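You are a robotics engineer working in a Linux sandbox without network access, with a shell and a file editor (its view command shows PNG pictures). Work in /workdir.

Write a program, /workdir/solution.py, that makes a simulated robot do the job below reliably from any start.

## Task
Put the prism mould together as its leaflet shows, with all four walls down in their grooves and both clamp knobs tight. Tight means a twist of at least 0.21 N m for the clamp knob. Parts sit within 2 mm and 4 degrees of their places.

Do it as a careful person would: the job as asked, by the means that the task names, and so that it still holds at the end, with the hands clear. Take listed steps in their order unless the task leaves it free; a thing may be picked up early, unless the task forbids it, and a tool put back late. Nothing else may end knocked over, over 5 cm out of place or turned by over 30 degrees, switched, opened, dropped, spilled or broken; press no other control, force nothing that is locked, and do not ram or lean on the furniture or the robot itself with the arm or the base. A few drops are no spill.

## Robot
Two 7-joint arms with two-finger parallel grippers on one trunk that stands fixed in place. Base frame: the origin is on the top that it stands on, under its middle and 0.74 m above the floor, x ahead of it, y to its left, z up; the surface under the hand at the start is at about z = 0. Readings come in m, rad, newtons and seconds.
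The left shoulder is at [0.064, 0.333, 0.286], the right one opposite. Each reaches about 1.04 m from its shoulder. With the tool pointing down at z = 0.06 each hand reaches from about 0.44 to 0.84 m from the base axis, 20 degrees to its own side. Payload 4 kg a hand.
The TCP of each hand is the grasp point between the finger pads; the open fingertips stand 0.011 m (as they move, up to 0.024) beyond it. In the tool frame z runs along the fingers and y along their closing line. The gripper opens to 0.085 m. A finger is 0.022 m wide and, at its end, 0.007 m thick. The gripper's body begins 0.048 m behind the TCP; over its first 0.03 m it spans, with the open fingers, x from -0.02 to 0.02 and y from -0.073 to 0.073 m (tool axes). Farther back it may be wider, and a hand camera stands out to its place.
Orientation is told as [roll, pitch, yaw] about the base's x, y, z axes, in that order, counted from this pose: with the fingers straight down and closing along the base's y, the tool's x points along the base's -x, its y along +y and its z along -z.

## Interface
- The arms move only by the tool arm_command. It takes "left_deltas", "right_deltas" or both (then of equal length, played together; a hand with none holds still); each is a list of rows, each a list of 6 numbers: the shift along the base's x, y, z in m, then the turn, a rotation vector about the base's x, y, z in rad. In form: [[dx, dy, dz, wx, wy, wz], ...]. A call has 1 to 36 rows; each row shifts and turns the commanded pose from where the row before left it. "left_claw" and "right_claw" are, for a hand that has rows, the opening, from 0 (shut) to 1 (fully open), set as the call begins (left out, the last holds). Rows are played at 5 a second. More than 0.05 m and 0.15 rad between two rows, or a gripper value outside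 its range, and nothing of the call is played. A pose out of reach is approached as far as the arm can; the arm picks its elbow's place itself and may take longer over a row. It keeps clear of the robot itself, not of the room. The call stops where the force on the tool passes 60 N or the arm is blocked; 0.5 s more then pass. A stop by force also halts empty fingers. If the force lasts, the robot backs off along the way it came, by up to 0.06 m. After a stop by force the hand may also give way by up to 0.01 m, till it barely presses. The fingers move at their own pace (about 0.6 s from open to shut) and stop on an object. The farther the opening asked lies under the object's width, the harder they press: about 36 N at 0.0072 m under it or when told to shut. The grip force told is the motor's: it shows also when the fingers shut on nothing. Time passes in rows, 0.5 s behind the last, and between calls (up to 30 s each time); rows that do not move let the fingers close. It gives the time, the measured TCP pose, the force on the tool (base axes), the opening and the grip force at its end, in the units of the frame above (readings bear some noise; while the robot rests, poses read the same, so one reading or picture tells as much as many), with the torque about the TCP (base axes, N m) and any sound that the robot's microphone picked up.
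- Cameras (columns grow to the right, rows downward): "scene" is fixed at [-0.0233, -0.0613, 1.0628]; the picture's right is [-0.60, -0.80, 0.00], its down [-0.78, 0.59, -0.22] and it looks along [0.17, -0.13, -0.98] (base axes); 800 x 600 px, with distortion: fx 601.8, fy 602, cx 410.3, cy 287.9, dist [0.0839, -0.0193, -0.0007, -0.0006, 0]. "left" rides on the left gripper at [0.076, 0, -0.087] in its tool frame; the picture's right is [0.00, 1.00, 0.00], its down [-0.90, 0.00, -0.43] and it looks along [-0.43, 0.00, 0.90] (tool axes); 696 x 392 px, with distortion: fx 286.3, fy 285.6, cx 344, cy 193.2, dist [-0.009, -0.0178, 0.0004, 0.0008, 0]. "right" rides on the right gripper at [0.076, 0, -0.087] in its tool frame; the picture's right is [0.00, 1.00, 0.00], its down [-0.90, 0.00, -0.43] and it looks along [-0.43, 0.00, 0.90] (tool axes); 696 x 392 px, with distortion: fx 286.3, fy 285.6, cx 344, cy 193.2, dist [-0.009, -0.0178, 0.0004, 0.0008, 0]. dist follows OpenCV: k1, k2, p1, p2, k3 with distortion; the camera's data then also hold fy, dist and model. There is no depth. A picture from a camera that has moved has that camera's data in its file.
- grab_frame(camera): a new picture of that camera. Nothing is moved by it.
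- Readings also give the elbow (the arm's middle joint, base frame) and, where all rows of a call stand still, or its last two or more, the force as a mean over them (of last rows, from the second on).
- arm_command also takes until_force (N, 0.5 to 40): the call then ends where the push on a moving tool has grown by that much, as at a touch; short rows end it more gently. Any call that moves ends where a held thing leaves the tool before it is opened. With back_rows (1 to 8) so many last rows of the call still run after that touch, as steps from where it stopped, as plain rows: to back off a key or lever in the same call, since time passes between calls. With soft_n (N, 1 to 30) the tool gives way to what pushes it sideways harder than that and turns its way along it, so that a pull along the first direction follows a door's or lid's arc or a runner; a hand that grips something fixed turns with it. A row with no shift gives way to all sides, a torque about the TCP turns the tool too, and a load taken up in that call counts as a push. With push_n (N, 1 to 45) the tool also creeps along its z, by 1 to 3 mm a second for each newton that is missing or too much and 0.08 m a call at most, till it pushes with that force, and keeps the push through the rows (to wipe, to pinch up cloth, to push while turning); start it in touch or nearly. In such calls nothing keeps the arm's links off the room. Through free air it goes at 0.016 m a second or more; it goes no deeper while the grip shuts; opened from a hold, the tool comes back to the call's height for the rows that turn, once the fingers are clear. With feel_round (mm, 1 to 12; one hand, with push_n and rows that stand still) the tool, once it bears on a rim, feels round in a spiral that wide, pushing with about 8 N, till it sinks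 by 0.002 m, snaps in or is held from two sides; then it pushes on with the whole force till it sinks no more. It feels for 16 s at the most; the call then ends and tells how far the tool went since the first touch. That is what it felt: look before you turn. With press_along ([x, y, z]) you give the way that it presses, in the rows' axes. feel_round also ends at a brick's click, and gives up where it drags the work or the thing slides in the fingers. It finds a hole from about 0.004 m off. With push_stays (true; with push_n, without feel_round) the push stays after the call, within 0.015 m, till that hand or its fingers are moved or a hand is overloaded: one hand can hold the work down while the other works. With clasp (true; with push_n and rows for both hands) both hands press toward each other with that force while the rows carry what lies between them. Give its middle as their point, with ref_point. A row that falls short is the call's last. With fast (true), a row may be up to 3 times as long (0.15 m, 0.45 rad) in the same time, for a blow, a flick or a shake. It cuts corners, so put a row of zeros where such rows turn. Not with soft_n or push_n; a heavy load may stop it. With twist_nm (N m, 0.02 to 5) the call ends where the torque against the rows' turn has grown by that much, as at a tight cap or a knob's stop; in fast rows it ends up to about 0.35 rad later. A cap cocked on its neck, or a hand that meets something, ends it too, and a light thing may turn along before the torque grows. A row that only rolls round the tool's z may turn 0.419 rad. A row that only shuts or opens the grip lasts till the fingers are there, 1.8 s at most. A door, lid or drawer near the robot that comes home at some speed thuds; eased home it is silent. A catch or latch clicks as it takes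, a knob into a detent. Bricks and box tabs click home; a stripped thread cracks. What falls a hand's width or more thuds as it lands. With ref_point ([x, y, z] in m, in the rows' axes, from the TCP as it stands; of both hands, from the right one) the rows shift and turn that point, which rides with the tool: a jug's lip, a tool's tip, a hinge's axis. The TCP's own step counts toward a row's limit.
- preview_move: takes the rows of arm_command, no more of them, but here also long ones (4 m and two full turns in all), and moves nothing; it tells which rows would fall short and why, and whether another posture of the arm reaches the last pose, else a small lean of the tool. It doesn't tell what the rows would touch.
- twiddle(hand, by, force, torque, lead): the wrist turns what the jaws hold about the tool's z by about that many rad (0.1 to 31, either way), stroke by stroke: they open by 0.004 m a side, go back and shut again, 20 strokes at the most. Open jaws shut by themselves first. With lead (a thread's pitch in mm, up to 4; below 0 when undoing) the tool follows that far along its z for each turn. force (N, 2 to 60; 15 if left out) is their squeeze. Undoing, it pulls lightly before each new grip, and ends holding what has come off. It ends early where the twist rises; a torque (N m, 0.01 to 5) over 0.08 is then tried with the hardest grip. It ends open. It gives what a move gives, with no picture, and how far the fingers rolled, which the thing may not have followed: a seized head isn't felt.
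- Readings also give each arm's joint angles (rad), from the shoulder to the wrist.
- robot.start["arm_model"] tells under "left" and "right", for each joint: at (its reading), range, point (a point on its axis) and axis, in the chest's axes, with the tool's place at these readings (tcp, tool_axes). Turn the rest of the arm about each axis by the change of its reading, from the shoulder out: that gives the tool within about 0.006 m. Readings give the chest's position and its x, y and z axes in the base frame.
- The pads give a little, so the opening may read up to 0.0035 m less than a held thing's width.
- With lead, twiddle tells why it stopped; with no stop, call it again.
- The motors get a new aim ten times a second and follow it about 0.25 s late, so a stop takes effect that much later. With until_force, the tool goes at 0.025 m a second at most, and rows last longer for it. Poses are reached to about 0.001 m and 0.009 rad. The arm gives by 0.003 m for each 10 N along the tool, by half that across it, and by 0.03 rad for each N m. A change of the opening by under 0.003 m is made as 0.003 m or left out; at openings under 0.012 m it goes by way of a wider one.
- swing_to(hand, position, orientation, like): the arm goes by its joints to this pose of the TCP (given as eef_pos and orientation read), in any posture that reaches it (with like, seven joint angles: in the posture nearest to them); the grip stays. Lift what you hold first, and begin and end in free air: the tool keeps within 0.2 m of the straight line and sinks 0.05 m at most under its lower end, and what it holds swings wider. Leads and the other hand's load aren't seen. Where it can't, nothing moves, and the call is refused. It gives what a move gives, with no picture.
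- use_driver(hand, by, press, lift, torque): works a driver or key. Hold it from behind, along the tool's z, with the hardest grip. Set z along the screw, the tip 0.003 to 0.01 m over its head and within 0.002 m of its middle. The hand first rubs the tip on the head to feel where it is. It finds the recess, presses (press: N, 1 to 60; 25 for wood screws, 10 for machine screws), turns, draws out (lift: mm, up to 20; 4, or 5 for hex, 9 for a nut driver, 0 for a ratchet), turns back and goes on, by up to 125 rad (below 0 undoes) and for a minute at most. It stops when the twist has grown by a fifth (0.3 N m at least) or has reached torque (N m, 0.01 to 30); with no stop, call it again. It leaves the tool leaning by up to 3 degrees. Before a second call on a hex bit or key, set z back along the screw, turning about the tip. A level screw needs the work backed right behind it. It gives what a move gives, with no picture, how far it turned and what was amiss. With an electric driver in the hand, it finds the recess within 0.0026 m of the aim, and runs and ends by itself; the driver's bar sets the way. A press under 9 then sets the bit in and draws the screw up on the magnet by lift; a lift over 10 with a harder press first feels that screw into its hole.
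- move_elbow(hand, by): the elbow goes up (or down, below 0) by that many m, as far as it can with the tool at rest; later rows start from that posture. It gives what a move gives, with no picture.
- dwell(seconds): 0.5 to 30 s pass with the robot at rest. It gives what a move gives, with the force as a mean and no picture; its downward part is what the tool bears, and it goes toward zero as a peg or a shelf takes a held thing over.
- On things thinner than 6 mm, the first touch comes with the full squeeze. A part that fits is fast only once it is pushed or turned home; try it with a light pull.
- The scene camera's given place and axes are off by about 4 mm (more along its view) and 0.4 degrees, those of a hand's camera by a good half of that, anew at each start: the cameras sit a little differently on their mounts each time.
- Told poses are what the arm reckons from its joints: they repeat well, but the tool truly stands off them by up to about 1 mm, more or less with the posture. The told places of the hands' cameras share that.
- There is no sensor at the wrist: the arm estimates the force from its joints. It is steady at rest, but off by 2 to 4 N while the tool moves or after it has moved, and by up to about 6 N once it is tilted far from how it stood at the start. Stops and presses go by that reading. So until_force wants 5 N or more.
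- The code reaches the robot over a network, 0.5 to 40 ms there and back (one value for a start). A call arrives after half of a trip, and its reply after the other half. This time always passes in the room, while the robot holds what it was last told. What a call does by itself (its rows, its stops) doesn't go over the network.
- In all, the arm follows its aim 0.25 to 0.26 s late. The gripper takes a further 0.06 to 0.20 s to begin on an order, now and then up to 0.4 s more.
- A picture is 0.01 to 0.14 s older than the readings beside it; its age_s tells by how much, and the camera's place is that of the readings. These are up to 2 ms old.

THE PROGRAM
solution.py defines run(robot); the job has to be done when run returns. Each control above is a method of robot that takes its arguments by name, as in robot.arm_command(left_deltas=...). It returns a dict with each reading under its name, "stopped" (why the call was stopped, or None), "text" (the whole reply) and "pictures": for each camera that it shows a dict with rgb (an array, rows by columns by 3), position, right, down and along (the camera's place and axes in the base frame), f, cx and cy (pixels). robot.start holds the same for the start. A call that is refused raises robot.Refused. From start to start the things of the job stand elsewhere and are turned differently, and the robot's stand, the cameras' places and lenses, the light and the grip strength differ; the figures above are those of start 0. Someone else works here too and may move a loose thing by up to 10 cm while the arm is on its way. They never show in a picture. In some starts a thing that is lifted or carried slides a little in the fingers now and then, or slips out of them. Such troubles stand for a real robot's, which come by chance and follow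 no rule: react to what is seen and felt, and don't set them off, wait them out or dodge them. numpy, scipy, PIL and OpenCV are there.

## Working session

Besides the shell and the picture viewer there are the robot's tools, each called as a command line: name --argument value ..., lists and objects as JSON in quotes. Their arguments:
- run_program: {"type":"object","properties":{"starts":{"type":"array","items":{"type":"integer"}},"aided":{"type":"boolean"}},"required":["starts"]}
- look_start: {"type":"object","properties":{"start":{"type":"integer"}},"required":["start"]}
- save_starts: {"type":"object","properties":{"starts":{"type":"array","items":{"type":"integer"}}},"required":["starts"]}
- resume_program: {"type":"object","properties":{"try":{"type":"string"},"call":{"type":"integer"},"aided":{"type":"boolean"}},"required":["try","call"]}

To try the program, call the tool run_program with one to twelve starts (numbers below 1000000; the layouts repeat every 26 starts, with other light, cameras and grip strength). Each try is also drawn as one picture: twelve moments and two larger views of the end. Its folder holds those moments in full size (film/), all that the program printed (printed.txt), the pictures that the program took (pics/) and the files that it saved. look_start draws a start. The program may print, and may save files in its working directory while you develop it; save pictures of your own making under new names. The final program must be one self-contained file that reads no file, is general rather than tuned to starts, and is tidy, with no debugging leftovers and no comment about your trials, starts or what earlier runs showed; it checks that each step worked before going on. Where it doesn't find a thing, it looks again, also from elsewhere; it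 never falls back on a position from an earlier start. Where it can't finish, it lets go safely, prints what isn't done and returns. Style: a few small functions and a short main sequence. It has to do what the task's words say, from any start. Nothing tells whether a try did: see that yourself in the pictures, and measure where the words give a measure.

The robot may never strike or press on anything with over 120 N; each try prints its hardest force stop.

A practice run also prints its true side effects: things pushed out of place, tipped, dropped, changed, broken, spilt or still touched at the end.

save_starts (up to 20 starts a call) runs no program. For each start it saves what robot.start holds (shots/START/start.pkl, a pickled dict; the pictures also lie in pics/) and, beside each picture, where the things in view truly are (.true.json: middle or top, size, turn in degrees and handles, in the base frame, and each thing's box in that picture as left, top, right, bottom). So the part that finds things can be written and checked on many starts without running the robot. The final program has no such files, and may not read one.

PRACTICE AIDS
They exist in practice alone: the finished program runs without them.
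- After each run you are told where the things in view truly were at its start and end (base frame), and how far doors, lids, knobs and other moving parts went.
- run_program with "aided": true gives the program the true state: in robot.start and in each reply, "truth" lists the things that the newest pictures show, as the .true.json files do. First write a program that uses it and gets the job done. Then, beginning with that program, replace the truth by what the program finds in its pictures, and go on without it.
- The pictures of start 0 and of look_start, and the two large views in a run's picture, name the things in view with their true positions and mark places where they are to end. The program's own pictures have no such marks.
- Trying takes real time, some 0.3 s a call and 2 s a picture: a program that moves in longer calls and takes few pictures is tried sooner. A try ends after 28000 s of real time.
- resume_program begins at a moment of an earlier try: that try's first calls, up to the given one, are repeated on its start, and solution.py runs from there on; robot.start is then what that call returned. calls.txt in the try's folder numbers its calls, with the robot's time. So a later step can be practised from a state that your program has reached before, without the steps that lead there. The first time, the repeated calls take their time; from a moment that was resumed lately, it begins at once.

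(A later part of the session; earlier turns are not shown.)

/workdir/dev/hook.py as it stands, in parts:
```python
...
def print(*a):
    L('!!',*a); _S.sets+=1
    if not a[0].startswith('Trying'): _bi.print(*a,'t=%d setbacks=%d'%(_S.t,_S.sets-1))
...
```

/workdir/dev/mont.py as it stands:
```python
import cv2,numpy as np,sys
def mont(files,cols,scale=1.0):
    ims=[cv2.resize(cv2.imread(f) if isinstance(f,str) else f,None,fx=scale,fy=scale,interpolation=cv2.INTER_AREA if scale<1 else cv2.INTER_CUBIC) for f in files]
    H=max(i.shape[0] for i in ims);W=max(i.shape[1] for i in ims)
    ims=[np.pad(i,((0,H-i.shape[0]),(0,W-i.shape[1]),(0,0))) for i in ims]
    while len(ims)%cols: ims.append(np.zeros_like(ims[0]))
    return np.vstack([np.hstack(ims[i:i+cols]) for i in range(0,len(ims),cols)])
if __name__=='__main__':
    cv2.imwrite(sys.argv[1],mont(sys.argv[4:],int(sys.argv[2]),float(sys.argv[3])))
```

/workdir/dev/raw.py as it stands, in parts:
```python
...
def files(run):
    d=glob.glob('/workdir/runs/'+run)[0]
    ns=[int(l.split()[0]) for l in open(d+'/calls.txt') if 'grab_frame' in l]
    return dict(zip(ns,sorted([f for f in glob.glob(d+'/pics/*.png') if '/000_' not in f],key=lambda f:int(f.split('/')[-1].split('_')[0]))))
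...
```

```bash
cd /workdir && cat src/i_work.py dev/hook.py dev/build.sh dev/lg
```

```text
# ---------------------------------------------------------------- taking and putting

IN_HAND = np.array([0.012, 0.0006, 0.012, 0.004, 0.3, 0.006])
PROBES = np.array([(0, 0, 0), (0, 0, 0), (1, 0, 0), (-1, 0, 0), (0, 1, 0), (0, -1, 0)]) * 0.0011
PITCH_MM, TIGHT = 1.25, 0.35


class Load:
    """A part in a hand. `grasp` is the tool's pose in the part's frame."""

    def __init__(self, thing, grasp, width, fitting):
        self.thing, self.grasp, self.width, self.fitting, self.sunk = thing, grasp, width, fitting, False

    @property
    def balls(self):
        outer = apply(inverse(self.grasp), self.thing.shape.outer)
        return np.vstack([hand_balls(self.width), np.c_[outer, np.full(len(outer), 0.003)]])


def approach(arm, thing, number, posture):
    """Bring the open fingers round a thing, looking at it from above and again once they are there."""
    grasps = thing.shape.grasps
    thing.pose = arm.chain.forward(posture)[2][0] @ inverse(grasps.tools[number])
    shifts, hover = arm.way_out(posture, grasps.hands[number], arm.obstacles())
    arm.other.park()
    arm.grip(grasps.widths[number] + JAW_PLAY)
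    arm.travel(hover)
    arm.enter(aim_anew(arm, thing, grasps.tools[number], 0.008), shifts)
    arm.move(aim_anew(arm, thing, grasps.tools[number], 0.005))


def take(arm, thing, number, posture):
    """Grasp a thing and lift it."""
    approach(arm, thing, number, posture)
    cell, grasps = arm.cell, thing.shape.grasps
    width = grasps.widths[number]
    load = Load(thing, inverse(thing.pose) @ arm.tool, width, grasps.fitting[number])
    arm.grip(width - 0.01)
    cell.views = []
    if abs(arm.read("width") - width) > 0.003:
        arm.grip(width + JAW_PLAY)
        raise Setback(f"the fingers did not shut on the {thing.shape.name}")
    cell.things.remove(thing)
    arm.load, load.sunk = load, thing.middle[2] > 0.027
    arm.withdraw()
    load.sunk = False


def aim_anew(arm, thing, grasp, limit):
    """The tool's target, moved along with the thing as a new picture shows it."""
    before = thing.pose
    arm.cell.confirm(thing, arm)
    if thing.shape.rounded:
        thing.pose = thing.pose @ pose(turn=-(difference(before, thing.pose)[3:] @ thing.pose[:3, 2]) * Z)
    if norm(difference(before @ grasp, thing.pose @ grasp) * np.repeat([1, 0.03], 3)) > limit:
        raise Setback(f"the {thing.shape.name} lies otherwise than was thought")
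    return thing.pose @ grasp


def inspect(arm):
    """Take a picture and find from it how the load sits in the fingers."""
    view, load = arm.cell.snap(arm), arm.load
    if abs(arm.read("width") - load.width) > 0.004:
        raise Setback(f"the {load.thing.shape.name} slipped out")
    close, part, upright = copy.copy(view), load.thing.shape, pose(turn=DOWN)
    close.told = upright @ arm.camera
    thought = upright @ inverse(load.grasp)
    seen = refine(part, thought, [close], IN_HAND)
    if np.abs(apply(seen, part.outer) - apply(thought, part.outer)).max() < 0.003:
        seen = fit(part, thought, [close], [0.0005, 0.0005, 0.0002, 0.002, 0.002, 0.005])
    load.grasp = inverse(seen) @ upright
    load.thing.pose = view.told @ inverse(arm.camera) @ inverse(load.grasp)
    return view


def put(arm, seat):
    """Bring the load to its seat if that can be done as it is held, else to a place to grasp it anew."""
    cell, load = arm.cell, arm.load
    inspect(arm)
    held = Grasps([(load.grasp, load.width, 0, load.fitting)])
    taking = np.array([[0 if one is arm else np.inf] for one in cell.arms])
    cost, _, place, posture = best_transfer(cell, load.thing, seat, held, taking)
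    if cost == np.inf:
        raise Setback(f"there is no place for the {load.thing.shape.name}")
    part, tool = load.thing.shape, arm.chain.forward(posture)[2][0]
    turn = part.turns[norm(difference(place @ part.turns @ load.grasp, tool)).argmin()]
    shifts, hover = arm.way_out(posture, load.balls, arm.obstacles(), part.depth + 0.008 if place is seat else 0.012)
    arm.travel(hover)
    inspect(arm)
    if place is seat:
        arm.enter(moved(seat @ turn @ load.grasp, (part.depth + 0.008) * Z), np.subtract(shifts, (part.depth + 0.008) * Z))
        place = insert(arm, seat @ turn)
    else:
        place = place @ turn
        arm.enter(moved(place @ load.grasp, 0.012 * Z), np.subtract(shifts, 0.012 * Z))
        arm.move(moved(place @ load.grasp, -0.006 * Z), 0.0015, touch=6)
    let_go(arm, place)


def insert(arm, seat):
    """Lower the load into its seat as the camera sees that; after a miss, aim a little beside."""
    cell, load, part = arm.cell, arm.load, arm.load.thing.shape
    on_base = inverse(cell.of(BASE)[0].pose) @ seat
    seat = cell.locate_base([inspect(arm)]) @ on_base
    home = seat @ pose(PROBES[load.thing.failures % len(PROBES)]) @ load.grasp
    above = moved(home, (part.depth + 0.005) * Z)
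    if norm(difference(arm.aim, above) * np.repeat([1, 0.1], 3)) > 0.01:
        raise Setback(f"the {part.name} has shifted")
    arm.move(above)
    load.sunk = True
    arm.move(moved(home, -0.004 * Z), 0.002, touch=part.push)
    if arm.tool[2, 3] - home[2, 3] > part.proud:
        load.thing.failures += 1
        load.fitting = load.thing.failures % 3 > 0
        raise Setback(f"the {part.name} did not go in")
    return seat


def let_go(arm, place):
    """Open the fingers, leaving the load at this place."""
    thing = arm.load.thing
    arm.grip(arm.load.width + JAW_PLAY)
    thing.pose, thing.fitted = place, arm.load.sunk
    arm.load, arm.cell.views = None, []
    arm.cell.things.append(thing)


def tighten(arm, knob):
    """Screw a knob down its stud until it is tight, and make sure by a second try that it turns no more."""
    for _ in range(8):
        arm.move(moved(arm.aim, (knob.pose - arm.aim @ pose(0.013 * Z))[:3, 3] * [1, 1, 0]))
        stopped = arm.call("twiddle", hand=arm.name, by=31, lead=PITCH_MM, torque=TIGHT) or ""
        arm.aim, arm.opening = arm.tool, float(arm.read("width"))
        if "torque asked for" in stopped and arm.cell.reply["fingers rolled"] < 0.5:
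            return
    raise Setback("the clamp knob did not get tight")


def check_seated(arm, thing, seat):
    """Look whether a part sits in its place."""
    arm.withdraw()
    arm.cell.confirm(thing, arm)
    thing.fitted = thing.distance(seat) < 0.005
    if not thing.fitted:
        raise Setback(f"the {thing.shape.name} does not sit in its place")
    thing.pose = seat


def recover(cell):
    """After a setback: forget a load that is gone and lift the hands."""
    for arm in cell.arms:
        if arm.load and arm.read("width") < arm.load.width - 0.004:
            arm.load, cell.last_seen, cell.views = None, arm.tool[:3, 3] * [1, 1, 0], []
            arm.grip(OPEN / 2)
        with contextlib.suppress(Setback):
            arm.withdraw()
            if arm.load:
                arm.load.sunk = False


def occupant(cell, part, seat):
    return next((thing for thing in cell.of(part) if thing.fitted and thing.distance(seat) < 0.02), None)


def bring(cell, part, seat):
    """Carry a part of this kind to its seat or one stage toward it, unless one is there. Gives the arm at work."""
    if occupant(cell, part, seat):
        return min(cell.arms, key=lambda arm: norm((arm.tool - seat)[:3, 3]))
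    arm = next((arm for arm in cell.arms if arm.load), None)
    if arm is None:
        if cell.lacking(part):
            cell.search(part)
        arm, *pick = best_pick(cell, part, seat)
        take(arm, *pick)
    put(arm, seat)
    return arm


def install(cell, part, on_base):
    """Fit one part of this kind at its place on the base. Tells whether that worked."""
    for _ in range(14):
        seat = cell.of(BASE)[0].pose @ on_base
        try:
            arm = bring(cell, part, seat)
            thing = occupant(cell, part, seat)
            if thing and part is KNOB:
                tighten(arm, thing)
            if thing:
                check_seated(arm, thing, seat)
                return True
            arm.withdraw()
        except Setback as setback:
            print(f"Trying again: {setback}.")
            recover(cell)
    return False


# ---------------------------------------------------------------- the job

STEPS = [("the left end plate", PLATE, pose((-0.105, 0, 0.01), np.pi / 2 * Z)),
         ("the right end plate", PLATE, pose((0.105, 0, 0.01), -np.pi / 2 * Z)),
         *((f"wall {count + 1}", WALL, pose((0, 0.075 - 0.05 * count, 0.01))) for count in range(4)),
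         ("the left knob", KNOB, pose((-0.105, 0, 0.016))),
         ("the right knob", KNOB, pose((0.105, 0, 0.016)))]


def run(robot):
    cell, todo = Cell(robot), list(STEPS)
    try:
        cell.survey()
        while todo and install(cell, *todo[0][1:]):
            todo.pop(0)
        for arm in cell.arms:
            arm.park()
    except Setback as setback:
        print(f"Stopping: {setback}.")
    print("Not done: " + ", ".join(step[0] for step in todo) + "." if todo else "The mould is assembled and both knobs are tight.")


# ======== dev hook
import pickle as _pk, time as _tm, traceback as _tb, builtins as _bi
np.set_printoptions(precision=2,suppress=True,linewidth=200)
class _S: log=None; t=0; truth=None; n=0; cell=None; sets=0
def L(*a): _bi.print('%3d %5.0f'%(_S.n,_S.t),*a,file=_S.log,flush=True)
def print(*a):
    L('!!',*a); _S.sets+=1
    if not a[0].startswith('Trying'): _bi.print(*a,'t=%d setbacks=%d'%(_S.t,_S.sets-1))
class _Rec:
    def __init__(s,robot):
        s.r,s.start,s.Refused=robot,robot.start,robot.Refused; s.f=open('rec.pkl' if type(robot).__name__!='Fake' else '/dev/null','wb'); _pk.dump(dict(robot.start,pictures={c:dict(p,rgb=None) for c,p in robot.start['pictures'].items()}),s.f)
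    def __getattr__(s,name):
        def call(**k):
            try: r=getattr(s.r,name)(**k)
            except s.Refused as e: _pk.dump((name,k,str(e)),s.f); raise
            _S.n+=1; _S.t=r.get('time',_S.t)
            if name=='grab_frame': _S.truth=r.get('truth')
            _pk.dump((name,k,dict(r,pictures={c:dict(p,rgb=None) for c,p in r['pictures'].items()} if name=='grab_frame' else {})),s.f); s.f.flush()
            if name=='twiddle': L('  twiddle',r.get('fingers rolled'),r['stopped'],np.array(r[k['hand']+'_eef_pos'])*1000,r[k['hand']+'_orientation'])
            elif r.get('stopped') and 'as much as' not in r['stopped'] or 'reach' in r['text'] or 'heard' in r['text']: L('  ',name,[l[:200] for l in r['text'].split('\n') if not l.startswith(('left_','right_','chest','time'))])
            return r
        return call
_N={'end plate':'grooved end plate','wall':'mould wall','clamp knob':'clamp knob','base':'prism mould base','leaflet':'prism mould leaflet','peg block':'knob peg block','mortar prism':'mortar prism'}
def _err(th,T=None):
    T=th.pose if T is None else T; m=apply(T,th.shape.middle[None])[0]; c=[t for t in _S.truth or [] if t['name']==_N[th.shape.name]]
    own='%s at %s yaw %.1f tilt %.1f'%(th.shape.name,(m*1000).round(1),np.degrees(np.arctan2(T[1,0],T[0,0])),np.degrees(np.arccos(min(1,abs(T[2,2])))))
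    if not c: return own
    t=min(c,key=lambda t:norm(m-t['centre'])); return own+' | err %s yaw %s tilt %s'%(((m-t['centre'])*1000).round(1),t.get('yaw'),t.get('tilt'))
def _wrap(owner,name,after=None,before=None):
    f=owner[name] if isinstance(owner,dict) else getattr(owner,name)
    def g(*a,**k):
        b=before(*a,**k) if before else None
        r=f(*a,**k)
        if after: after(r,b,*a,**k)
        return r
    owner.__setitem__(name,g) if isinstance(owner,dict) else setattr(owner,name,g)
_G=globals()
_wrap(Cell,'__init__',lambda r,b,c,*a:setattr(_S,'cell',c))
_wrap(Cell,'detect',lambda r,b,c,*a:[L(' detect',[s.name for s in a[0]][:2],len(c.views),'cpu %.1f'%(_tm.process_time()-b[1]))]+[L('  found %s %.2f'%(t.shape.name,t.score),t.middle*1000,t.pose[2,:3]) for t in c.things if t not in b[0]],lambda c,*a:(list(c.things),_tm.process_time()))
_wrap(Cell,'calibrate',lambda r,b,c,a:L('calibrated',a.name,a.lens.mount_error*1000,_err(c.of(BASE)[0])))
_wrap(Cell,'confirm',lambda r,b,c,t,a:L('  confirm %.2f'%t.score,_err(t)))
_wrap(Cell,'locate_base',lambda r,b,c,v,l=():l or L('  base',r[:3,3]*1000,r[2,:2]*1000,'%.2f'%np.degrees(np.arctan2(r[1,0],r[0,0]))))
_wrap(_G,'take',lambda r,b,a,*x:L('  width',a.read('width'),a.read('grip_force')),lambda a,t,n,q:L('take',a.name,t.shape.name,t.middle*1000,'grasp',n,'tilt %.0f'%np.degrees(np.arccos(min(1,-a.chain.forward(q)[2][0,2,2]))),q))
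_wrap(_G,'inspect',lambda r,b,a:L('  inspect',difference(inverse(b),inverse(a.load.grasp))*1000,a.read('width'),_err(a.load.thing)),lambda a:a.load.grasp)
_wrap(_G,'insert',lambda r,b,a,s:L('  inserted',difference(r@a.load.grasp,a.tool)*1000,a.read('contact_force')))
_wrap(_G,'let_go',None,lambda a,p:L('  let go',p[:3,3]*1000,difference(p@a.load.grasp,a.tool)*1000))
_wrap(Arm,'move',lambda r,b,a,t,*x,**k:r and L('  touch',difference(t,a.tool)*1000,a.read('contact_force')))
_run=run
def run(robot):
    _S.log=_S.log or open('log.txt','w')
    try: _run(_Rec(robot))
    except Exception: L(_tb.format_exc()); _bi.print(_tb.format_exc()[-300:])
    L('cpu',_tm.process_time())
cd /workdir; cat src/*.py > solution.py; [ "$1" = final ] || cat dev/hook.py >> solution.py; python3 -c "import solution" && wc -l solution.py
#!/bin/bash
awk -v a=$2 -v b=$3 '$1>=a && $1<=b' /workdir/runs/$1/log.txt | grep -v "${4:-found}" | sed 's/  */ /g;s/\[ /[/g' | cut -c1-200
```

```bash
cd /workdir && cat dev/ed.py dev/replay.py dev/pics.py dev/raw.py dev/jv.py dev/t17.py; ls dev runs | head -120
```

```text
def ed(f,*pairs):
    f='/workdir/'+(f if '/' in f else 'src/%s.py'%f); s=open(f).read()
    for a,b in zip(pairs[::2],pairs[1::2]):
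        if isinstance(a,tuple):
            i=s.index(a[0]); j=s.index(a[1],i+1) if a[1] else len(s); s=s[:i]+b+s[j:]
        else:
            assert a in s,(f,a); s=s.replace(a,b)
    open(f,'w').write(s)
"replay.py RUNDIR [ncalls] : runs RUNDIR/solution.py on the recorded replies; stops after ncalls; leaves module in S"
import sys,pickle,cv2,types,glob,numpy as np
from raw import files
class Stop(BaseException): pass
class Fake:
    replay=True
    class Refused(Exception): pass
    def __init__(s,d,n): s.f=open(d+'/rec.pkl','rb'); s.start=pickle.load(s.f); s.n=n; s.pics=list(files(d.split('/')[-1]).values()); [p.update(rgb=cv2.imread(f'{d}/pics/000_{c}.png')[...,::-1].copy()) for c,p in s.start['pictures'].items()]
    def __getattr__(s,name):
        def call(**k):
            if s.n<=0: raise Stop
            try: n,k0,r=pickle.load(s.f)
            except EOFError: raise Stop
            assert n==name,(n,name)
            if isinstance(r,str): raise s.Refused(r)
            s.n-=1
            for p in r['pictures'].values(): p['rgb']=cv2.imread(s.pics.pop(0))[...,::-1].copy()
            return r
        return call
def replay(d,n=9999,log='/dev/null'):
    d=glob.glob('/workdir/runs/'+d)[0]; S=types.ModuleType('S'); exec(compile(open(d+'/solution.py').read(),d+'/solution.py','exec'),S.__dict__); S._S.log=open(log,'w')
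    try: S.run(Fake(d,n))
    except Stop: pass
    return S
if __name__=='__main__': replay(sys.argv[1],int(sys.argv[2]),'/dev/stdout')
"pics.py RUN n1 n2 .. : montage of pictures (call numbers as in log) with believed things drawn"
import sys; sys.path.insert(0,'/workdir/dev')
from replay import *
from mont import mont
def draw(S,v,items,k=1,edges=False):
    im=np.clip((np.maximum(v.light[...,::-1],0)**(1/2.2))*140,0,255).astype(np.uint8); im[~v.free]=im[~v.free]*.85+[35,0,0]
    if edges: im[v.edge_gaps.min(-1)==0]=(0,255,255)
    im=cv2.resize(im,None,fx=k,fy=k,interpolation=cv2.INTER_CUBIC)
    for sh,T,*col in items:
        L=S.inverse(v.pose)@T; P,_,ok=sh.outline(S.inverse(L)[:3,3]); u=((v.lens.pixels(S.apply(L,P[ok]))+.5)*k).astype(int); u=u[(u>=0).all(1)&(u<im.shape[1::-1]).all(1)]
        im[u[:,1],u[:,0]]=col[0] if col else (0,0,255)
    return im
def collect(run,ns,k=1):
    ims=[]; orig=Fake.__getattr__; st={'n':0}
    d=glob.glob('/workdir/runs/'+run)[0]; S=types.ModuleType('S'); exec(compile(open(d+'/solution.py').read(),d+'/solution.py','exec'),S.__dict__); S._S.log=open('/dev/null','w')
    def ga(s,name):
        if S._S.n in ns:
            ns.remove(S._S.n); c=S._S.cell; im=draw(S,st['v'],[(t.shape,t.pose) for t in c.things]+[(a.load.thing.shape,a.load.thing.pose,(0,255,0)) for a in c.arms if a.load],k); cv2.putText(im,str(S._S.n),(5,20),0,.6,(0,255,255),2); ims.append(im)
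        return orig(s,name)
    S._wrap(S.Cell,'snap',lambda r,*a,**k:st.update(v=r)); Fake.__getattr__=ga
    try: S.run(Fake(d,max(ns)))
    except Stop: pass
    Fake.__getattr__=orig
    return ims
if __name__=='__main__':
    ims=[]; k=1
    for a in sys.argv[1:]:
        if ':' not in a: k=float(a); continue
        run,ns=a.split(':'); ims+=collect(run,[int(n) for n in ns.split(',')],k)
    cv2.imwrite('/workdir/dev/m1.png',mont(ims,max(1,int(2.05/k))))
import sys,glob,cv2,json; sys.path.insert(0,'/workdir/dev')
from mont import mont
def files(run):
    d=glob.glob('/workdir/runs/'+run)[0]
    ns=[int(l.split()[0]) for l in open(d+'/calls.txt') if 'grab_frame' in l]
    return dict(zip(ns,sorted([f for f in glob.glob(d+'/pics/*.png') if '/000_' not in f],key=lambda f:int(f.split('/')[-1].split('_')[0]))))
if __name__=='__main__':
    ims=[]
    for a in sys.argv[1:]:
        run,ns=a.split(':'); F=files(run)
        for n in ns.split(','): im=cv2.imread(F[int(n)]); cv2.putText(im,n,(5,20),0,.6,(0,255,255),2); ims.append(im)
    cv2.imwrite('/workdir/dev/m1.png',mont(ims,2))
from vw import *
from raw import files
import re
_L={}
def jview(run,n,w=0.03):
    f=files(run)[n]; p=json.load(open(f[:-3]+'json')); p['rgb']=cv2.imread(f)[...,::-1].copy(); h=f.split('_')[-1][:-4]
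    if (run,h) not in _L:
        l=_L[run,h]=M.Lens(p); l.mount_error=np.array(re.search('calibrated '+h+r' \[(.*?)\]',open(glob.glob('/workdir/runs/'+run)[0]+'/log.txt').read())[1].split(),float)/1000
        p0=json.load(open(f.rsplit('/',1)[0]+f'/000_{h}.json')); p0['rgb']=cv2.imread(f.rsplit('/',1)[0]+f'/000_{h}.png')[...,::-1].copy(); M.View(p0,l,np.zeros((0,4)),[])
    l=_L[run,h]; b=M.hand_balls(w); b[:,:3]=M.apply(M.inverse(CAM@M.pose(*np.split(l.mount_error,2))),b[:,:3])
    return M.View(p,l,b,M.MAST)
s_=np.sin(.4436); c_=np.cos(.4436); CAM=M.pose([.076,0,-.087],np.array([[0,1,0],[-c_,0,-s_],[-s_,0,c_]]).T)
def crop(v,items,P,k,size):
    u=(v.lens.pixels(M.apply(M.inverse(v.pose),np.array(P)[None]))[0]+.5)*k; return cv2.getRectSubPix(draw(v,items,k),size,tuple(u))
from jv import *
load('g_cell')
C=[('018_start20',288,.05,pose([.34,.02,0])),('018_start20',292,.05,pose([.34,.02,0])),('018_start20',297,.031,pose([.34,.02,.092])),('018_start23',339,.05,pose([.337,-.802,0])),('018_start23',343,.05,pose([.337,-.802,0])),('018_start23',348,.03,pose([.337,-.802,.092])),('018_start20',278,.031,pose([.34,.02,.087]))]
V=[jview(*c[:3]) for c in C]
for R,a,ch,r in[(15.1,.9,1.5,8),(15,1,1.5,8),(14.9,1.1,1.5,8),(15,1,2,8),(15,1,1,8),(15,1,1.5,7.8)]:
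  K=Shape('k',2,[("black",(-R,-R,46),(R,R,62),a,ch),("brass",(-r,-r,0),(r,r,47))],rounded=True); o=[]
  for v,(run,n,w,T) in zip(V,C):
    F=refine(K,T,[v],TUMBLED); o.append([*(apply(F,K.middle[None])-apply(T,K.middle[None]))[0]*1000,np.degrees(np.arccos(F[2,2])),likeness(K,F[None],[v],(),1.5,None)[0][0]])
  print(R,a,ch,r); print(np.round(o,2).T)
dev:
build.sh
cal4.pkl
data.py
det0.pkl
det1.pkl
e1.py
e2.py
e3.py
e4.py
e5.py
e6.py
e7.py
e8.py
ed.py
hack.py
hook.py
jv.py
lg
lib0.py
m1.png
m2.png
m3.png
m4.png
meas.py
meas_in.py
mkhack.sh
mont.py
o0.txt
o1.txt
pics.py
raw.py
replay.py
show.py
t1.py
t10.py
t11.py
t12.py
t13.py
t14.py
t15.py
t16.py
t17.py
t2.py
t3.py
t4.py
t5.py
t6.py
t7.py
t8.py
t9.py
truth.pkl
vw.py
vz.py

runs:
003_start4
004_start4
005_start4
006_start4
007_start4
008_start4
009_start4
010_start10
011_start10
012_start10
013_start10
014_start0
014_start1
014_start13
014_start7
015_start28
015_start29
015_start30
015_start31
015_start32
015_start34
015_start35
015_start36
015_start37
015_start38
015_start40
015_start41
016_start42
016_start43
016_start44
016_start45
016_start46
016_start47
016_start48
016_start49
016_start50
016_start51
017_start2
017_start20
017_start23
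018_start2
018_start20
018_start23
018_start9
```

```bash
cd /workdir && cat dev/t16.py dev/t10.py dev/data.py; ls runs/018_start20 runs/018_start20/pics | head -40
```

```text
from vw import *
args=sys.argv[1:]; sys.argv=sys.argv[:1]; exec(open('t10.py').read()); load('h_plan')
R={**pickle.load(open('det0.pkl','rb')),**pickle.load(open('det1.pkl','rb'))}
SEATS=[(PLATE,pose((-.105,0,.01),np.pi/2*Z)),(PLATE,pose((.105,0,.01),-np.pi/2*Z))]+[(WALL,pose((0,y,.01))) for y in(.075,.025,-.025,-.075)]+[(KNOB,pose((x,0,.016))) for x in(-.105,.105)]
for s in (STARTS[int(args[0])::2] if len(args)==1 else map(int,args[1:])):
    t0=time.time(); c=cellof(survey(s)); c.things=[Thing(SH[k],T) for k,T in R[s][0] if k in('knob','leaflet','block')]+[Thing(SH[k],T) for k,T in TRUTH[s%26] if k not in('knob','leaflet','block')]
    c.floor[cv2.dilate(c.table,np.ones((11,11)))>0]=LOW_FLOOR; out=[]
    for a in c.arms: c.reply[a.name+'_joint angles']=a.rest
    for part,S in SEATS:
        S=c.of(BASE)[0].pose@S
        for it in range(4):
            try: arm,th,n,q=best_pick(c,part,S)
            except Setback as e: out.append('FAIL '+KN[part]+str([t.middle.round(2).tolist() for t in c.loose(part)])); break
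            g=part.grasps; sh,hov=arm.way_out(q,g.hands[n],arm.obstacles()); T=arm.chain.forward(q)[2][0]
            ok=route(arm.chain,arm.rest,hov,lambda p:arm.clearance(p,g.hands[n],arm.obstacles())) is not None
            c.things.remove(th); G=Grasps([(g.tools[n],g.widths[n],0,g.fitting[n])]); tk=np.where([[a is arm] for a in c.arms],0,np.inf)
            cost,ch,place,q2=best_transfer(c,th,S,G,tk); T2=arm.chain.forward(q2)[2][0]
            balls=np.vstack([hand_balls(g.widths[n]),np.c_[apply(inverse(g.tools[n]),part.outer),[.003]*len(part.outer)]])
            sh2,h2=arm.way_out(q,balls,arm.obstacles()); sh3,h3=arm.way_out(q2,balls,arm.obstacles(),part.depth+.006)
            w=route(arm.chain,h2,h3,lambda p:arm.clearance(p,balls,arm.obstacles()))
            out.append('%s%s%d>%s%d%s%s%s%s'%(KN[part][0],arm.name[0].upper(),np.degrees(np.arccos(min(1,-T[2,2])))+.5,'s' if place is not S else '',np.degrees(np.arccos(min(1,-T2[2,2])))+.5,'' if g.costs[n]==0 else '(c%.0f)'%g.costs[n],'' if ok else ' NOWAY1',' NOWAY2' if w is None else '','' if len(sh2)==1 else '~%d'%len(sh2)))
            if len(args)>1: print(out[-1],th.middle.round(2),q.round(2),q2.round(2),np.round(sh,2).tolist(),np.round(sh2,2).tolist(),arm.clearance(q,g.hands[n],arm.obstacles(),False))
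            th.pose=place; c.things.append(th)
            if place is S: th.fitted=True; break
    print(s,s%26,round(time.time()-t0),' '.join(out),flush=True)
from vw import *
load('g_cell')
def cellof(D):
    S=D['shots'][:-1]; r=C0(); r.start=dict(D['start'],pictures={s['hand']:s['pic'] for s in S})
    sn=Cell.snap; Cell.snap=lambda *a:None; c=Cell(r); Cell.snap=sn
    for s in S: c.reply=s['reply']; a=c.arms[HANDS.index(s['hand'])]; a.camera=inverse(a.tool)@camera_pose(s['pic']); c.snap(a,dict(pictures={s['hand']:s['pic']}))
    return c
def calib(c):
    for b in c.of(BASE): b.pose=fit(BASE,b.pose,c.views,LEVEL,c.screens(b),lenses=[a.lens for a in c.arms])
KN={v:k for k,v in SH.items()}
if __name__=='__main__' and len(sys.argv)>1:
  R={}
  for s in STARTS[int(sys.argv[1])::2]:
    t=time.time(); c=cellof(survey(s)); c.detect(SHAPES[:2]); calib(c); c.detect(SHAPES[2:]); msg=[]; left=list(TRUTH[s%26]); es=[]
    for th in c.things:
        k=KN[th.shape]; e=[(norm((th.middle-(T2[:3,3] if k in('knob','leaflet') else Thing(th.shape,T2).middle))[:2]) if k2==k else 9) for k2,T2 in left]+[9]
        if min(e)<(.04 if k=='leaflet' else .012):
            k2,T2=left.pop(np.argmin(e)); es.append(th.score)
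            if k in('base','plate') and norm(difference(T2,th.pose)[3:])>.1: msg.append('TURNED '+k)
        elif k!='prism': msg.append('false %s %.2f %s %.3f'%(k,th.score,th.middle.round(2),min(e)))
    print(s,round(time.time()-t),'low %.2f'%min(es),msg,[(k,T[:2,3].round(2).tolist(),ground_value(c.seen,T[:3,3]).round(1).item()) for k,T in left],flush=True)
    R[s]=[(KN[t.shape],t.pose) for t in c.things],c.seen,c.bare
  pickle.dump(R,open(f'det{sys.argv[1]}.pkl','wb'))
import sys; sys.path.insert(0,'/workdir/dev')
from vz import *
import glob,time
def load(*fs):
    for f in fs: exec(compile(open(f'/workdir/src/{f}.py').read(),f'/workdir/src/{f}.py','exec'),sys.modules['__main__'].__dict__)
def _pose(p,a):
    T=np.eye(4); T[:3,:3]=Rot.from_euler('z',a,degrees=True).as_matrix(); T[:3,3]=p; return T
NAMES={'grooved end plate':'plate','mould wall':'wall','clamp knob':'knob','prism mould base':'base','prism mould leaflet':'leaflet','knob peg block':'block','mortar prism':'prism'}
def conv(t):
    k=NAMES[t['name']]; c=np.array(t['centre'])
    if k=='knob': return k,_pose(c,0)
    T=_pose([c[0],c[1],max(t['foot_top_z'][0],0)],t['yaw'])
    if k=='plate': T=T@_pose([.0055,0,0],-90)
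    if k in('block','prism') and t['size'][0]<t['size'][1]: T=T@_pose([0,0,0],90)
    return k,T
def survey(s): return pickle.load(open(glob.glob('/workdir/runs/01[456]_start%s/shots.pkl'%s)[0],'rb'))
STARTS=sorted([int(f.split('start')[1].split('/')[0]) for f in glob.glob('/workdir/runs/01[456]_start*/shots.pkl')],key=lambda s:s%26)
def truth(s):
    L=[t for f in glob.glob(f'/workdir/shots/{s%26}/pics/*.true.json') for t in json.load(open(f))['things']]
    for s2 in STARTS:
        if s2%26==s%26: L=[t for sh in survey(s2)['shots'] for t in sh['truth']]+L
    R=[]
    for t in L:
        if t['name'] in NAMES:
            k,T=conv(t)
            if not any(k==k2 and np.linalg.norm((T-T2)[:3,3])<.01 for k2,T2 in R): R.append((k,T))
    return R
if __name__=='__main__':
    pickle.dump({s:truth(s) for s in range(26)},open('/workdir/dev/truth.pkl','wb'))
TRUTH=pickle.load(open('/workdir/dev/truth.pkl','rb'))
runs/018_start20:
calls.txt
film
film.png
log.txt
pics
printed.txt
solution.py

runs/018_start20/pics:
000_left.json
000_left.png
000_right.json
000_right.png
000_scene.json
000_scene.png
010_right.json
010_right.png
017_right.json
017_right.png
023_right.json
023_right.png
030_right.json
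030_right.png
037_left.json
037_left.png
042_left.json
042_left.png
049_left.json
049_left.png
057_left.json
057_left.png
065_left.json
065_left.png
069_left.json
069_left.png
073_left.json
073_left.png
083_right.json
083_right.png
```

```bash
cd /workdir && cat dev/vw.py; dev/lg 018_start20 60 270 | cut -c1-170; cd dev; python3 -c "
from raw import *
print(list(files('018_start20')))"
```

```text
from data import *
import __main__ as M
load('a_head','b_kin','c_space','d_shapes','e_vision','f_arm')
SH=dict(base=M.BASE,plate=M.PLATE,wall=M.WALL,knob=M.KNOB,block=M.BLOCK,prism=M.PRISM,leaflet=M.LEAFLET)
class C0: pass
def views(D):
    c=C0(); c.reply=dict(D['start'],pictures={s['hand']:s['pic'] for s in D['shots']}); c.arms=[M.Arm(c,h) for h in M.HANDS]; V=[]; Z=M.Z
    for s in D['shots']:
        if s['hand']=='scene': continue
        c.reply=s['reply']; a=c.arms[M.HANDS.index(s['hand'])]
        b=M.hand_balls(a.read('width')); b[:,:3]=M.apply(M.inverse(M.camera_pose(s['pic']))@a.tool,b[:,:3])
        v=M.View(s['pic'],a.lens,b,M.MAST+[r for a in c.arms for r in (M.rod(a.foot,a.foot+.2*Z,.047),M.rod(a.foot+.26*Z,a.foot+.286*Z,.072))]+a.solids(a.posture)[:2]+a.other.solids(a.other.posture))
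        v.rgb=cv2.remap(s['pic']['rgb'],*a.lens.maps,cv2.INTER_CUBIC); V.append(v)
    return V
def draw(v,items,k=1,edges=False):
    im=np.clip((v.light[...,::-1]**(1/2.2))*150,0,255).astype(np.uint8); im[~v.free]=im[~v.free]*.7+[60,0,0]
    if edges: im[v.edge_gaps.min(-1)==0]=(0,255,255)
    im=cv2.resize(im,None,fx=k,fy=k,interpolation=cv2.INTER_CUBIC)
    for sh,T,*col in items:
        L=M.inverse(v.pose)@T; P,_,ok=sh.outline(M.inverse(L)[:3,3]); u=((v.lens.pixels(M.apply(L,P[ok]))+.5)*k).astype(int); u=u[(u>=0).all(1)&(u<im.shape[1::-1]).all(1)]
        im[u[:,1],u[:,0]]=col[0] if col else (0,0,255)
    return im
 71 128 calibrated right [2.24 0.06 -3.83 -0.28 0.46 -0.7 ] base at [305.4 -219.8 5.2] yaw -90.0 tilt 0.0 | err [0.4 0.2 -8.8] yaw -90.0 tilt 0
 71 128 detect ['leaflet', 'base'] 16 cpu 16.1
 71 128 take right end plate [383.31 -464.38 20. ] grasp 1 tilt 12 [-0.39 0.67 -0. 1.94 0.07 0.74 0.16]
 76 153 confirm 0.74 end plate at [383.3 -463.9 20. ] yaw -9.9 tilt 0.0 | err [0.3 0.1 0. ] yaw 80.0 tilt 0
 80 159 confirm 0.81 end plate at [383.2 -463.9 20. ] yaw -10.1 tilt 0.0 | err [0.2 0.1 0. ] yaw 80.0 tilt 0
 83 166 width 0.0108 34.8
 85 167 inspect [-0.02 -0.3 -0.1 0.82 -0.62 -7.62] 0.0108 end plate at [383. -464.5 106.3] yaw -10.2 tilt 0.1 | err [0. -0.5 0.3] yaw 80.0 tilt 0
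 88 172 inspect [-0.04 -0.03 0.02 -0.11 -0.96 0.09] 0.0108 end plate at [305.5 -120.3 130.1] yaw -0.2 tilt 0.1 | err [-0.5 0.7 0.1] yaw 90.0 tilt 0
 92 177 inspect [0.01 -0.13 -0.04 0.95 -0.72 1.85] 0.0108 end plate at [305.4 -120. 54.7] yaw -0.3 tilt 0.2 | err [-0.6 -0. -0.3] yaw 90.0 tilt 0
 92 177 base [305.51 -220. -0.1 ] [-0.19 -0.05] -90.06
 94 182 touch [-0.58 0.05 4.13 0.66 2.23 -3.15] [0.7 -1. -6.2]
 94 182 inserted [-0.58 0.05 0.13 0.66 2.23 -3.15] [0.7 -1. -6.2]
 94 182 let go [305.63 -115. 9.92] [-0.58 0.05 0.13 0.66 2.23 -3.15]
 98 188 confirm 0.73 end plate at [304.9 -120.5 29.7] yaw -0.3 tilt 0.2 | err [-0.1 0.5 -0.3] yaw 90.0 tilt 0
 98 188 take right end plate [221.62 -698.8 20. ] grasp 0 tilt 12 [-1. 0.67 -0. 1.93 0.29 0.67 0.77]
104 198 confirm 0.70 end plate at [221.5 -698.4 20. ] yaw -179.1 tilt 0.0 | err [-0.5 0.6 -0. ] yaw -89.0 tilt 0
108 204 !! Trying again: the end plate is not where it was.
109 208 detect ['end plate'] 1 cpu 1.2
109 208 take right end plate [128.73 -699.73 20. ] grasp 0 tilt 12 [-1.2 0.62 -0. 2.08 0.39 0.55 0.9 ]
114 214 confirm 0.78 end plate at [129.1 -700.2 20. ] yaw -177.4 tilt 0.0 | err [0.1 0.8 0. ] yaw -87.0 tilt 0
118 220 confirm 0.82 end plate at [128.9 -700.4 20. ] yaw -177.5 tilt 0.0 | err [-0.1 0.6 0. ] yaw -87.0 tilt 0
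121 227 width 0.0108 35.1
123 228 inspect [0.27 -0.45 -0.22 -2.1 -1.21 -0.58] 0.0108 end plate at [129.1 -700.4 106.6] yaw -177.5 tilt 0.1 | err [0.1 -0.4 -0.4] yaw -87.0 tilt 0
126 233 inspect [-0.13 0.03 -0.1 -1.75 -0.29 -0.2 ] 0.0108 end plate at [305.6 -319.3 130. ] yaw -179.8 tilt 0.3 | err [-0.4 0.7 -0. ] yaw -90.0 tilt 0
130 239 inspect [-0.05 -0.06 -0.03 -1.09 -0.29 1.26] 0.0108 end plate at [305.1 -319. 55. ] yaw -179.9 tilt 0.3 | err [0.1 0. -0. ] yaw -90.0 tilt 0
130 239 base [305.44 -219.69 0.02] [0.09 0.01] -90.15
132 243 inserted [-0.4 -0.26 0.3 -0.92 1.81 -3.89] [-2.2 0.7 5.7]
132 243 let go [305.17 -324.69 10.02] [-0.4 -0.26 0.3 -0.92 1.81 -3.89]
136 250 confirm 0.66 end plate at [304.6 -319.5 29.7] yaw 179.6 tilt 0.2 | err [-0.4 0.5 -0.3] yaw -90.0 tilt 0
136 250 take right wall [464.43 -74.55 20. ] grasp 1 tilt 12 [0.68 0.81 -0. 1.59 0.22 0.88 0.76]
141 258 confirm 0.81 wall at [463.6 -74.4 20. ] yaw 91.0 tilt 0.0 | err [-0.4 -0.4 -0. ] yaw -89.0 tilt 0
145 264 confirm 0.85 wall at [463.7 -74.4 20. ] yaw 91.0 tilt 0.0 | err [-0.3 -0.4 -0. ] yaw -89.0 tilt 0
148 270 width 0.0101 35.2
150 271 inspect [-0.14 -0.05 -0.01 0.21 0.57 -0.01] 0.0101 wall at [463.8 -74.5 106.6] yaw 91.0 tilt 0.1 | err [-0.2 -0.5 -0.4] yaw -89.0 tilt 0
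153 274 inspect [0.09 -0.08 -0.03 -0.01 0.98 2.19] 0.0101 wall at [380.4 -219.9 152.5] yaw 89.8 tilt 0.1 | err [0.4 0.1 -0.5] yaw -90.0 tilt 0
157 280 inspect [0.29 0.03 0.04 0.12 -1.03 0.31] 0.0101 wall at [380.1 -220.3 77.7] yaw 89.8 tilt 0.1 | err [0.1 -0.3 -0.3] yaw -90.0 tilt 0
157 280 base [304.93 -220.08 -0.32] [0.34 0.11] -90.07
159 286 touch [-0.19 -0.15 4.06 0.87 -0.1 -2.13] [-0.9 1. -2.1]
159 286 inserted [-0.19 -0.15 0.06 0.87 -0.1 -2.13] [-0.9 1. -2.1]
159 286 let go [379.93 -220.17 9.69] [-0.19 -0.15 0.06 0.87 -0.1 -2.13]
163 293 confirm 0.74 wall at [379.1 -220. 28.4] yaw 89.8 tilt 1.3 | err [-0.9 0. -1.6] yaw -90.0 tilt 0
163 293 take right wall [418.56 22.03 20. ] grasp 0 tilt 12 [0.85 0.88 -0. 1.42 0.14 1.02 0.51]
168 300 confirm 0.77 wall at [417.2 22.2 20. ] yaw -96.9 tilt 0.0 | err [-0.8 0.2 -0. ] yaw -97.0 tilt 0
172 306 confirm 0.82 wall at [417.4 22.2 20. ] yaw -96.9 tilt 0.0 | err [-0.6 0.2 -0. ] yaw -97.0 tilt 0
175 312 width 0.0101 35.0
177 313 inspect [-0.05 -0.47 0.02 -0.86 0.09 -0.14] 0.0101 wall at [417. 22.3 107.4] yaw -96.9 tilt 0.1 | err [0. -0.7 -0.6] yaw -97.0 tilt 0
180 317 inspect [0.7 -0.03 2.74 -0.08 12.3 -0.22] 0.0101 wall at [329.3 -220.3 149.9] yaw -90.3 tilt 0.8 | err [0.3 -0.3 -3.1] yaw -90.0 tilt 0
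184 323 inspect [0.02 -0.07 -0.05 -0.2 0.27 2.66] 0.0101 wall at [329.4 -220.2 77.8] yaw -90.4 tilt 0.2 | err [-0.6 -0.2 -3.2] yaw -90.0 tilt 1
184 323 base [304.9 -220.18 -0.35] [0.52 -0.03] -90.09
186 329 inserted [0.21 -0.13 -2.17 8.18 0.28 -4.41] [-0.3 -1.6 2.7]
186 329 let go [329.9 -220.21 9.64] [0.21 -0.13 -2.17 8.18 0.28 -4.41]
190 336 confirm 0.73 wall at [330.3 -220.5 28.2] yaw -90.3 tilt 0.6 | err [0.3 -0.5 -1.8] yaw -90.0 tilt 0
190 336 take right wall [214.42 62.84 20. ] grasp 0 tilt 12 [1.12 0.76 -0. 1.71 -0.11 0.86 -0.34]
195 344 confirm 0.71 wall at [210. 59.9 20. ] yaw -139.8 tilt 0.0 | err [-4. -3.1 -0. ] yaw -140.0 tilt 0
199 350 confirm 0.75 wall at [213.1 62.5 20. ] yaw -139.8 tilt 0.0 | err [-0.9 -0.5 -0. ] yaw -140.0 tilt 0
202 356 width 0.0101 35.0
204 357 inspect [1.17 -0.08 4.68 -1.1 7.84 -0.35] 0.0101 wall at [213.6 62.7 102.9] yaw -139.8 tilt 0.5 | err [-0.4 -0.3 -4.1] yaw -140.0 tilt 0
207 362 inspect [0.01 -0.06 0.02 -0.11 -0.93 -0.39] 0.0101 wall at [279.8 -220.1 152.7] yaw -90.3 tilt 0.3 | err [-0.2 -0.1 -3.3] yaw -90.0 tilt 1
211 368 inspect [-0.04 -0.1 -0.02 0.33 -0.49 1.22] 0.0101 wall at [279.5 -220.5 77.7] yaw -90.3 tilt 0.1 | err [-0.5 -0.5 -4.3] yaw -90.0 tilt 0
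211 368 base [305.37 -220.51 0. ] [-0.04 -0.05] -90.21
213 374 inserted [0.07 -0.6 -3.79 4.38 0.92 -3.37] [-3.1 -2.9 0. ]
213 374 let go [280.37 -220.42 10.01] [0.07 -0.6 -3.79 4.38 0.92 -3.37]
217 381 confirm 0.75 wall at [280.2 -220.2 28.8] yaw -90.2 tilt 0.7 | err [0.2 -0.2 -1.2] yaw -90.0 tilt 0
217 381 take right wall [96.64 -115.54 20. ] grasp 1 tilt 12 [1.22 0.52 -0. 2.42 -0.29 0.39 -0.28]
222 388 confirm 0.69 wall at [96.1 -115.2 20. ] yaw 37.7 tilt 0.0 | err [0.1 0.8 0. ] yaw 38.0 tilt 0
226 394 confirm 0.81 wall at [95.6 -115.7 20. ] yaw 37.6 tilt 0.0 | err [-0.4 0.3 -0. ] yaw 38.0 tilt 0
229 401 width 0.0101 34.8
231 402 inspect [0.14 0.21 -0.01 0.74 0.4 -0.94] 0.0101 wall at [95.3 -116.3 106.5] yaw 37.6 tilt 0.1 | err [-0.7 -0.3 -0.5] yaw 38.0 tilt 0
234 407 inspect [0.04 -0.01 0.03 0.28 0.08 -1.28] 0.0101 wall at [230.5 -220.1 152.6] yaw 89.7 tilt 0.3 | err [-0.5 -0.1 -0.4] yaw 90.0 tilt 0
238 412 inspect [0.33 0.05 0.07 -0.02 -1.05 0.13] 0.0101 wall at [229.9 -220.2 77.7] yaw 89.7 tilt 0.3 | err [-0.1 -0.2 -0.3] yaw 90.0 tilt 0
238 412 base [305.29 -219.95 0.04] [0.03 -0.03] -90.09
240 419 touch [0.14 -0.52 3.97 -2.55 -3.5 -3.56] [-0.4 -1.5 -2. ]
240 419 inserted [0.14 -0.52 -0.03 -2.55 -3.5 -3.56] [-0.4 -1.5 -2. ]
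240 419 let go [230.29 -219.83 10.04] [0.14 -0.52 -0.03 -2.55 -3.5 -3.56]
244 425 confirm 0.76 wall at [231. -220.5 27.7] yaw 89.7 tilt 2.0 | err [1. -0.5 -2.3] yaw 90.0 tilt 0
244 425 take right clamp knob [199.62 -512.51 12.62] grasp 10 tilt 37 [-0.59 0.83 -0. 1.94 0.25 1. 0.14]
250 440 confirm 0.60 clamp knob at [199.6 -512.8 11.4] yaw -153.6 tilt 82.2 | err [-0.4 0.2 -0.6] yaw -125.0 tilt 81
254 447 confirm 0.51 clamp knob at [193.7 -510. 9.3] yaw 134.6 tilt 78.9 | err [-6.3 3. -2.7] yaw -125.0 tilt 81
254 447 !! Trying again: the clamp knob lies otherwise than was thought.
255 451 take right clamp knob [193.68 -509.97 9.27] grasp 12 tilt 23 [-0.68 0.68 -0. 2.17 0.24 0.68 0.18]
260 462 confirm 0.70 clamp knob at [195.7 -511.6 7. ] yaw 153.8 tilt 86.0 | err [-4.3 1.4 -5. ] yaw -125.0 tilt 81
260 462 !! Trying again: the clamp knob lies otherwise than was thought.
260 462 take right clamp knob [443.03 -312.12 11.9 ] grasp 13 tilt 26 [-0.28 0.83 -0. 1.75 -0.41 0.94 2.59]
265 478 confirm 0.77 clamp knob at [442.8 -311.7 11.1] yaw 148.0 tilt 83.1 | err [-0.2 0.3 -0.9] yaw 45.0 tilt 81
269 484 confirm 0.79 clamp knob at [442.7 -311.5 11.3] yaw 129.9 tilt 82.1 | err [-0.3 0.5 -0.7] yaw 45.0 tilt 81
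[8, 13, 18, 24, 29, 33, 39, 45, 51, 54, 57, 65, 68, 71, 76, 80, 85, 88, 92, 98, 104, 108, 114, 118, 123, 126, 130, 136, 141, 145, 150, 153, 157, 163, 168, 172, 177, 180, 184, 190, 195, 199, 204, 207, 211, 217, 222, 226, 231, 234, 238, 244, 250, 254, 260, 265, 269, 274, 278, 288, 292, 297, 300, 305]
```

```bash
cd /workdir/dev && python3 raw.py 018_start20:88,92,180,184,211,254
```

```text
(no output)
```

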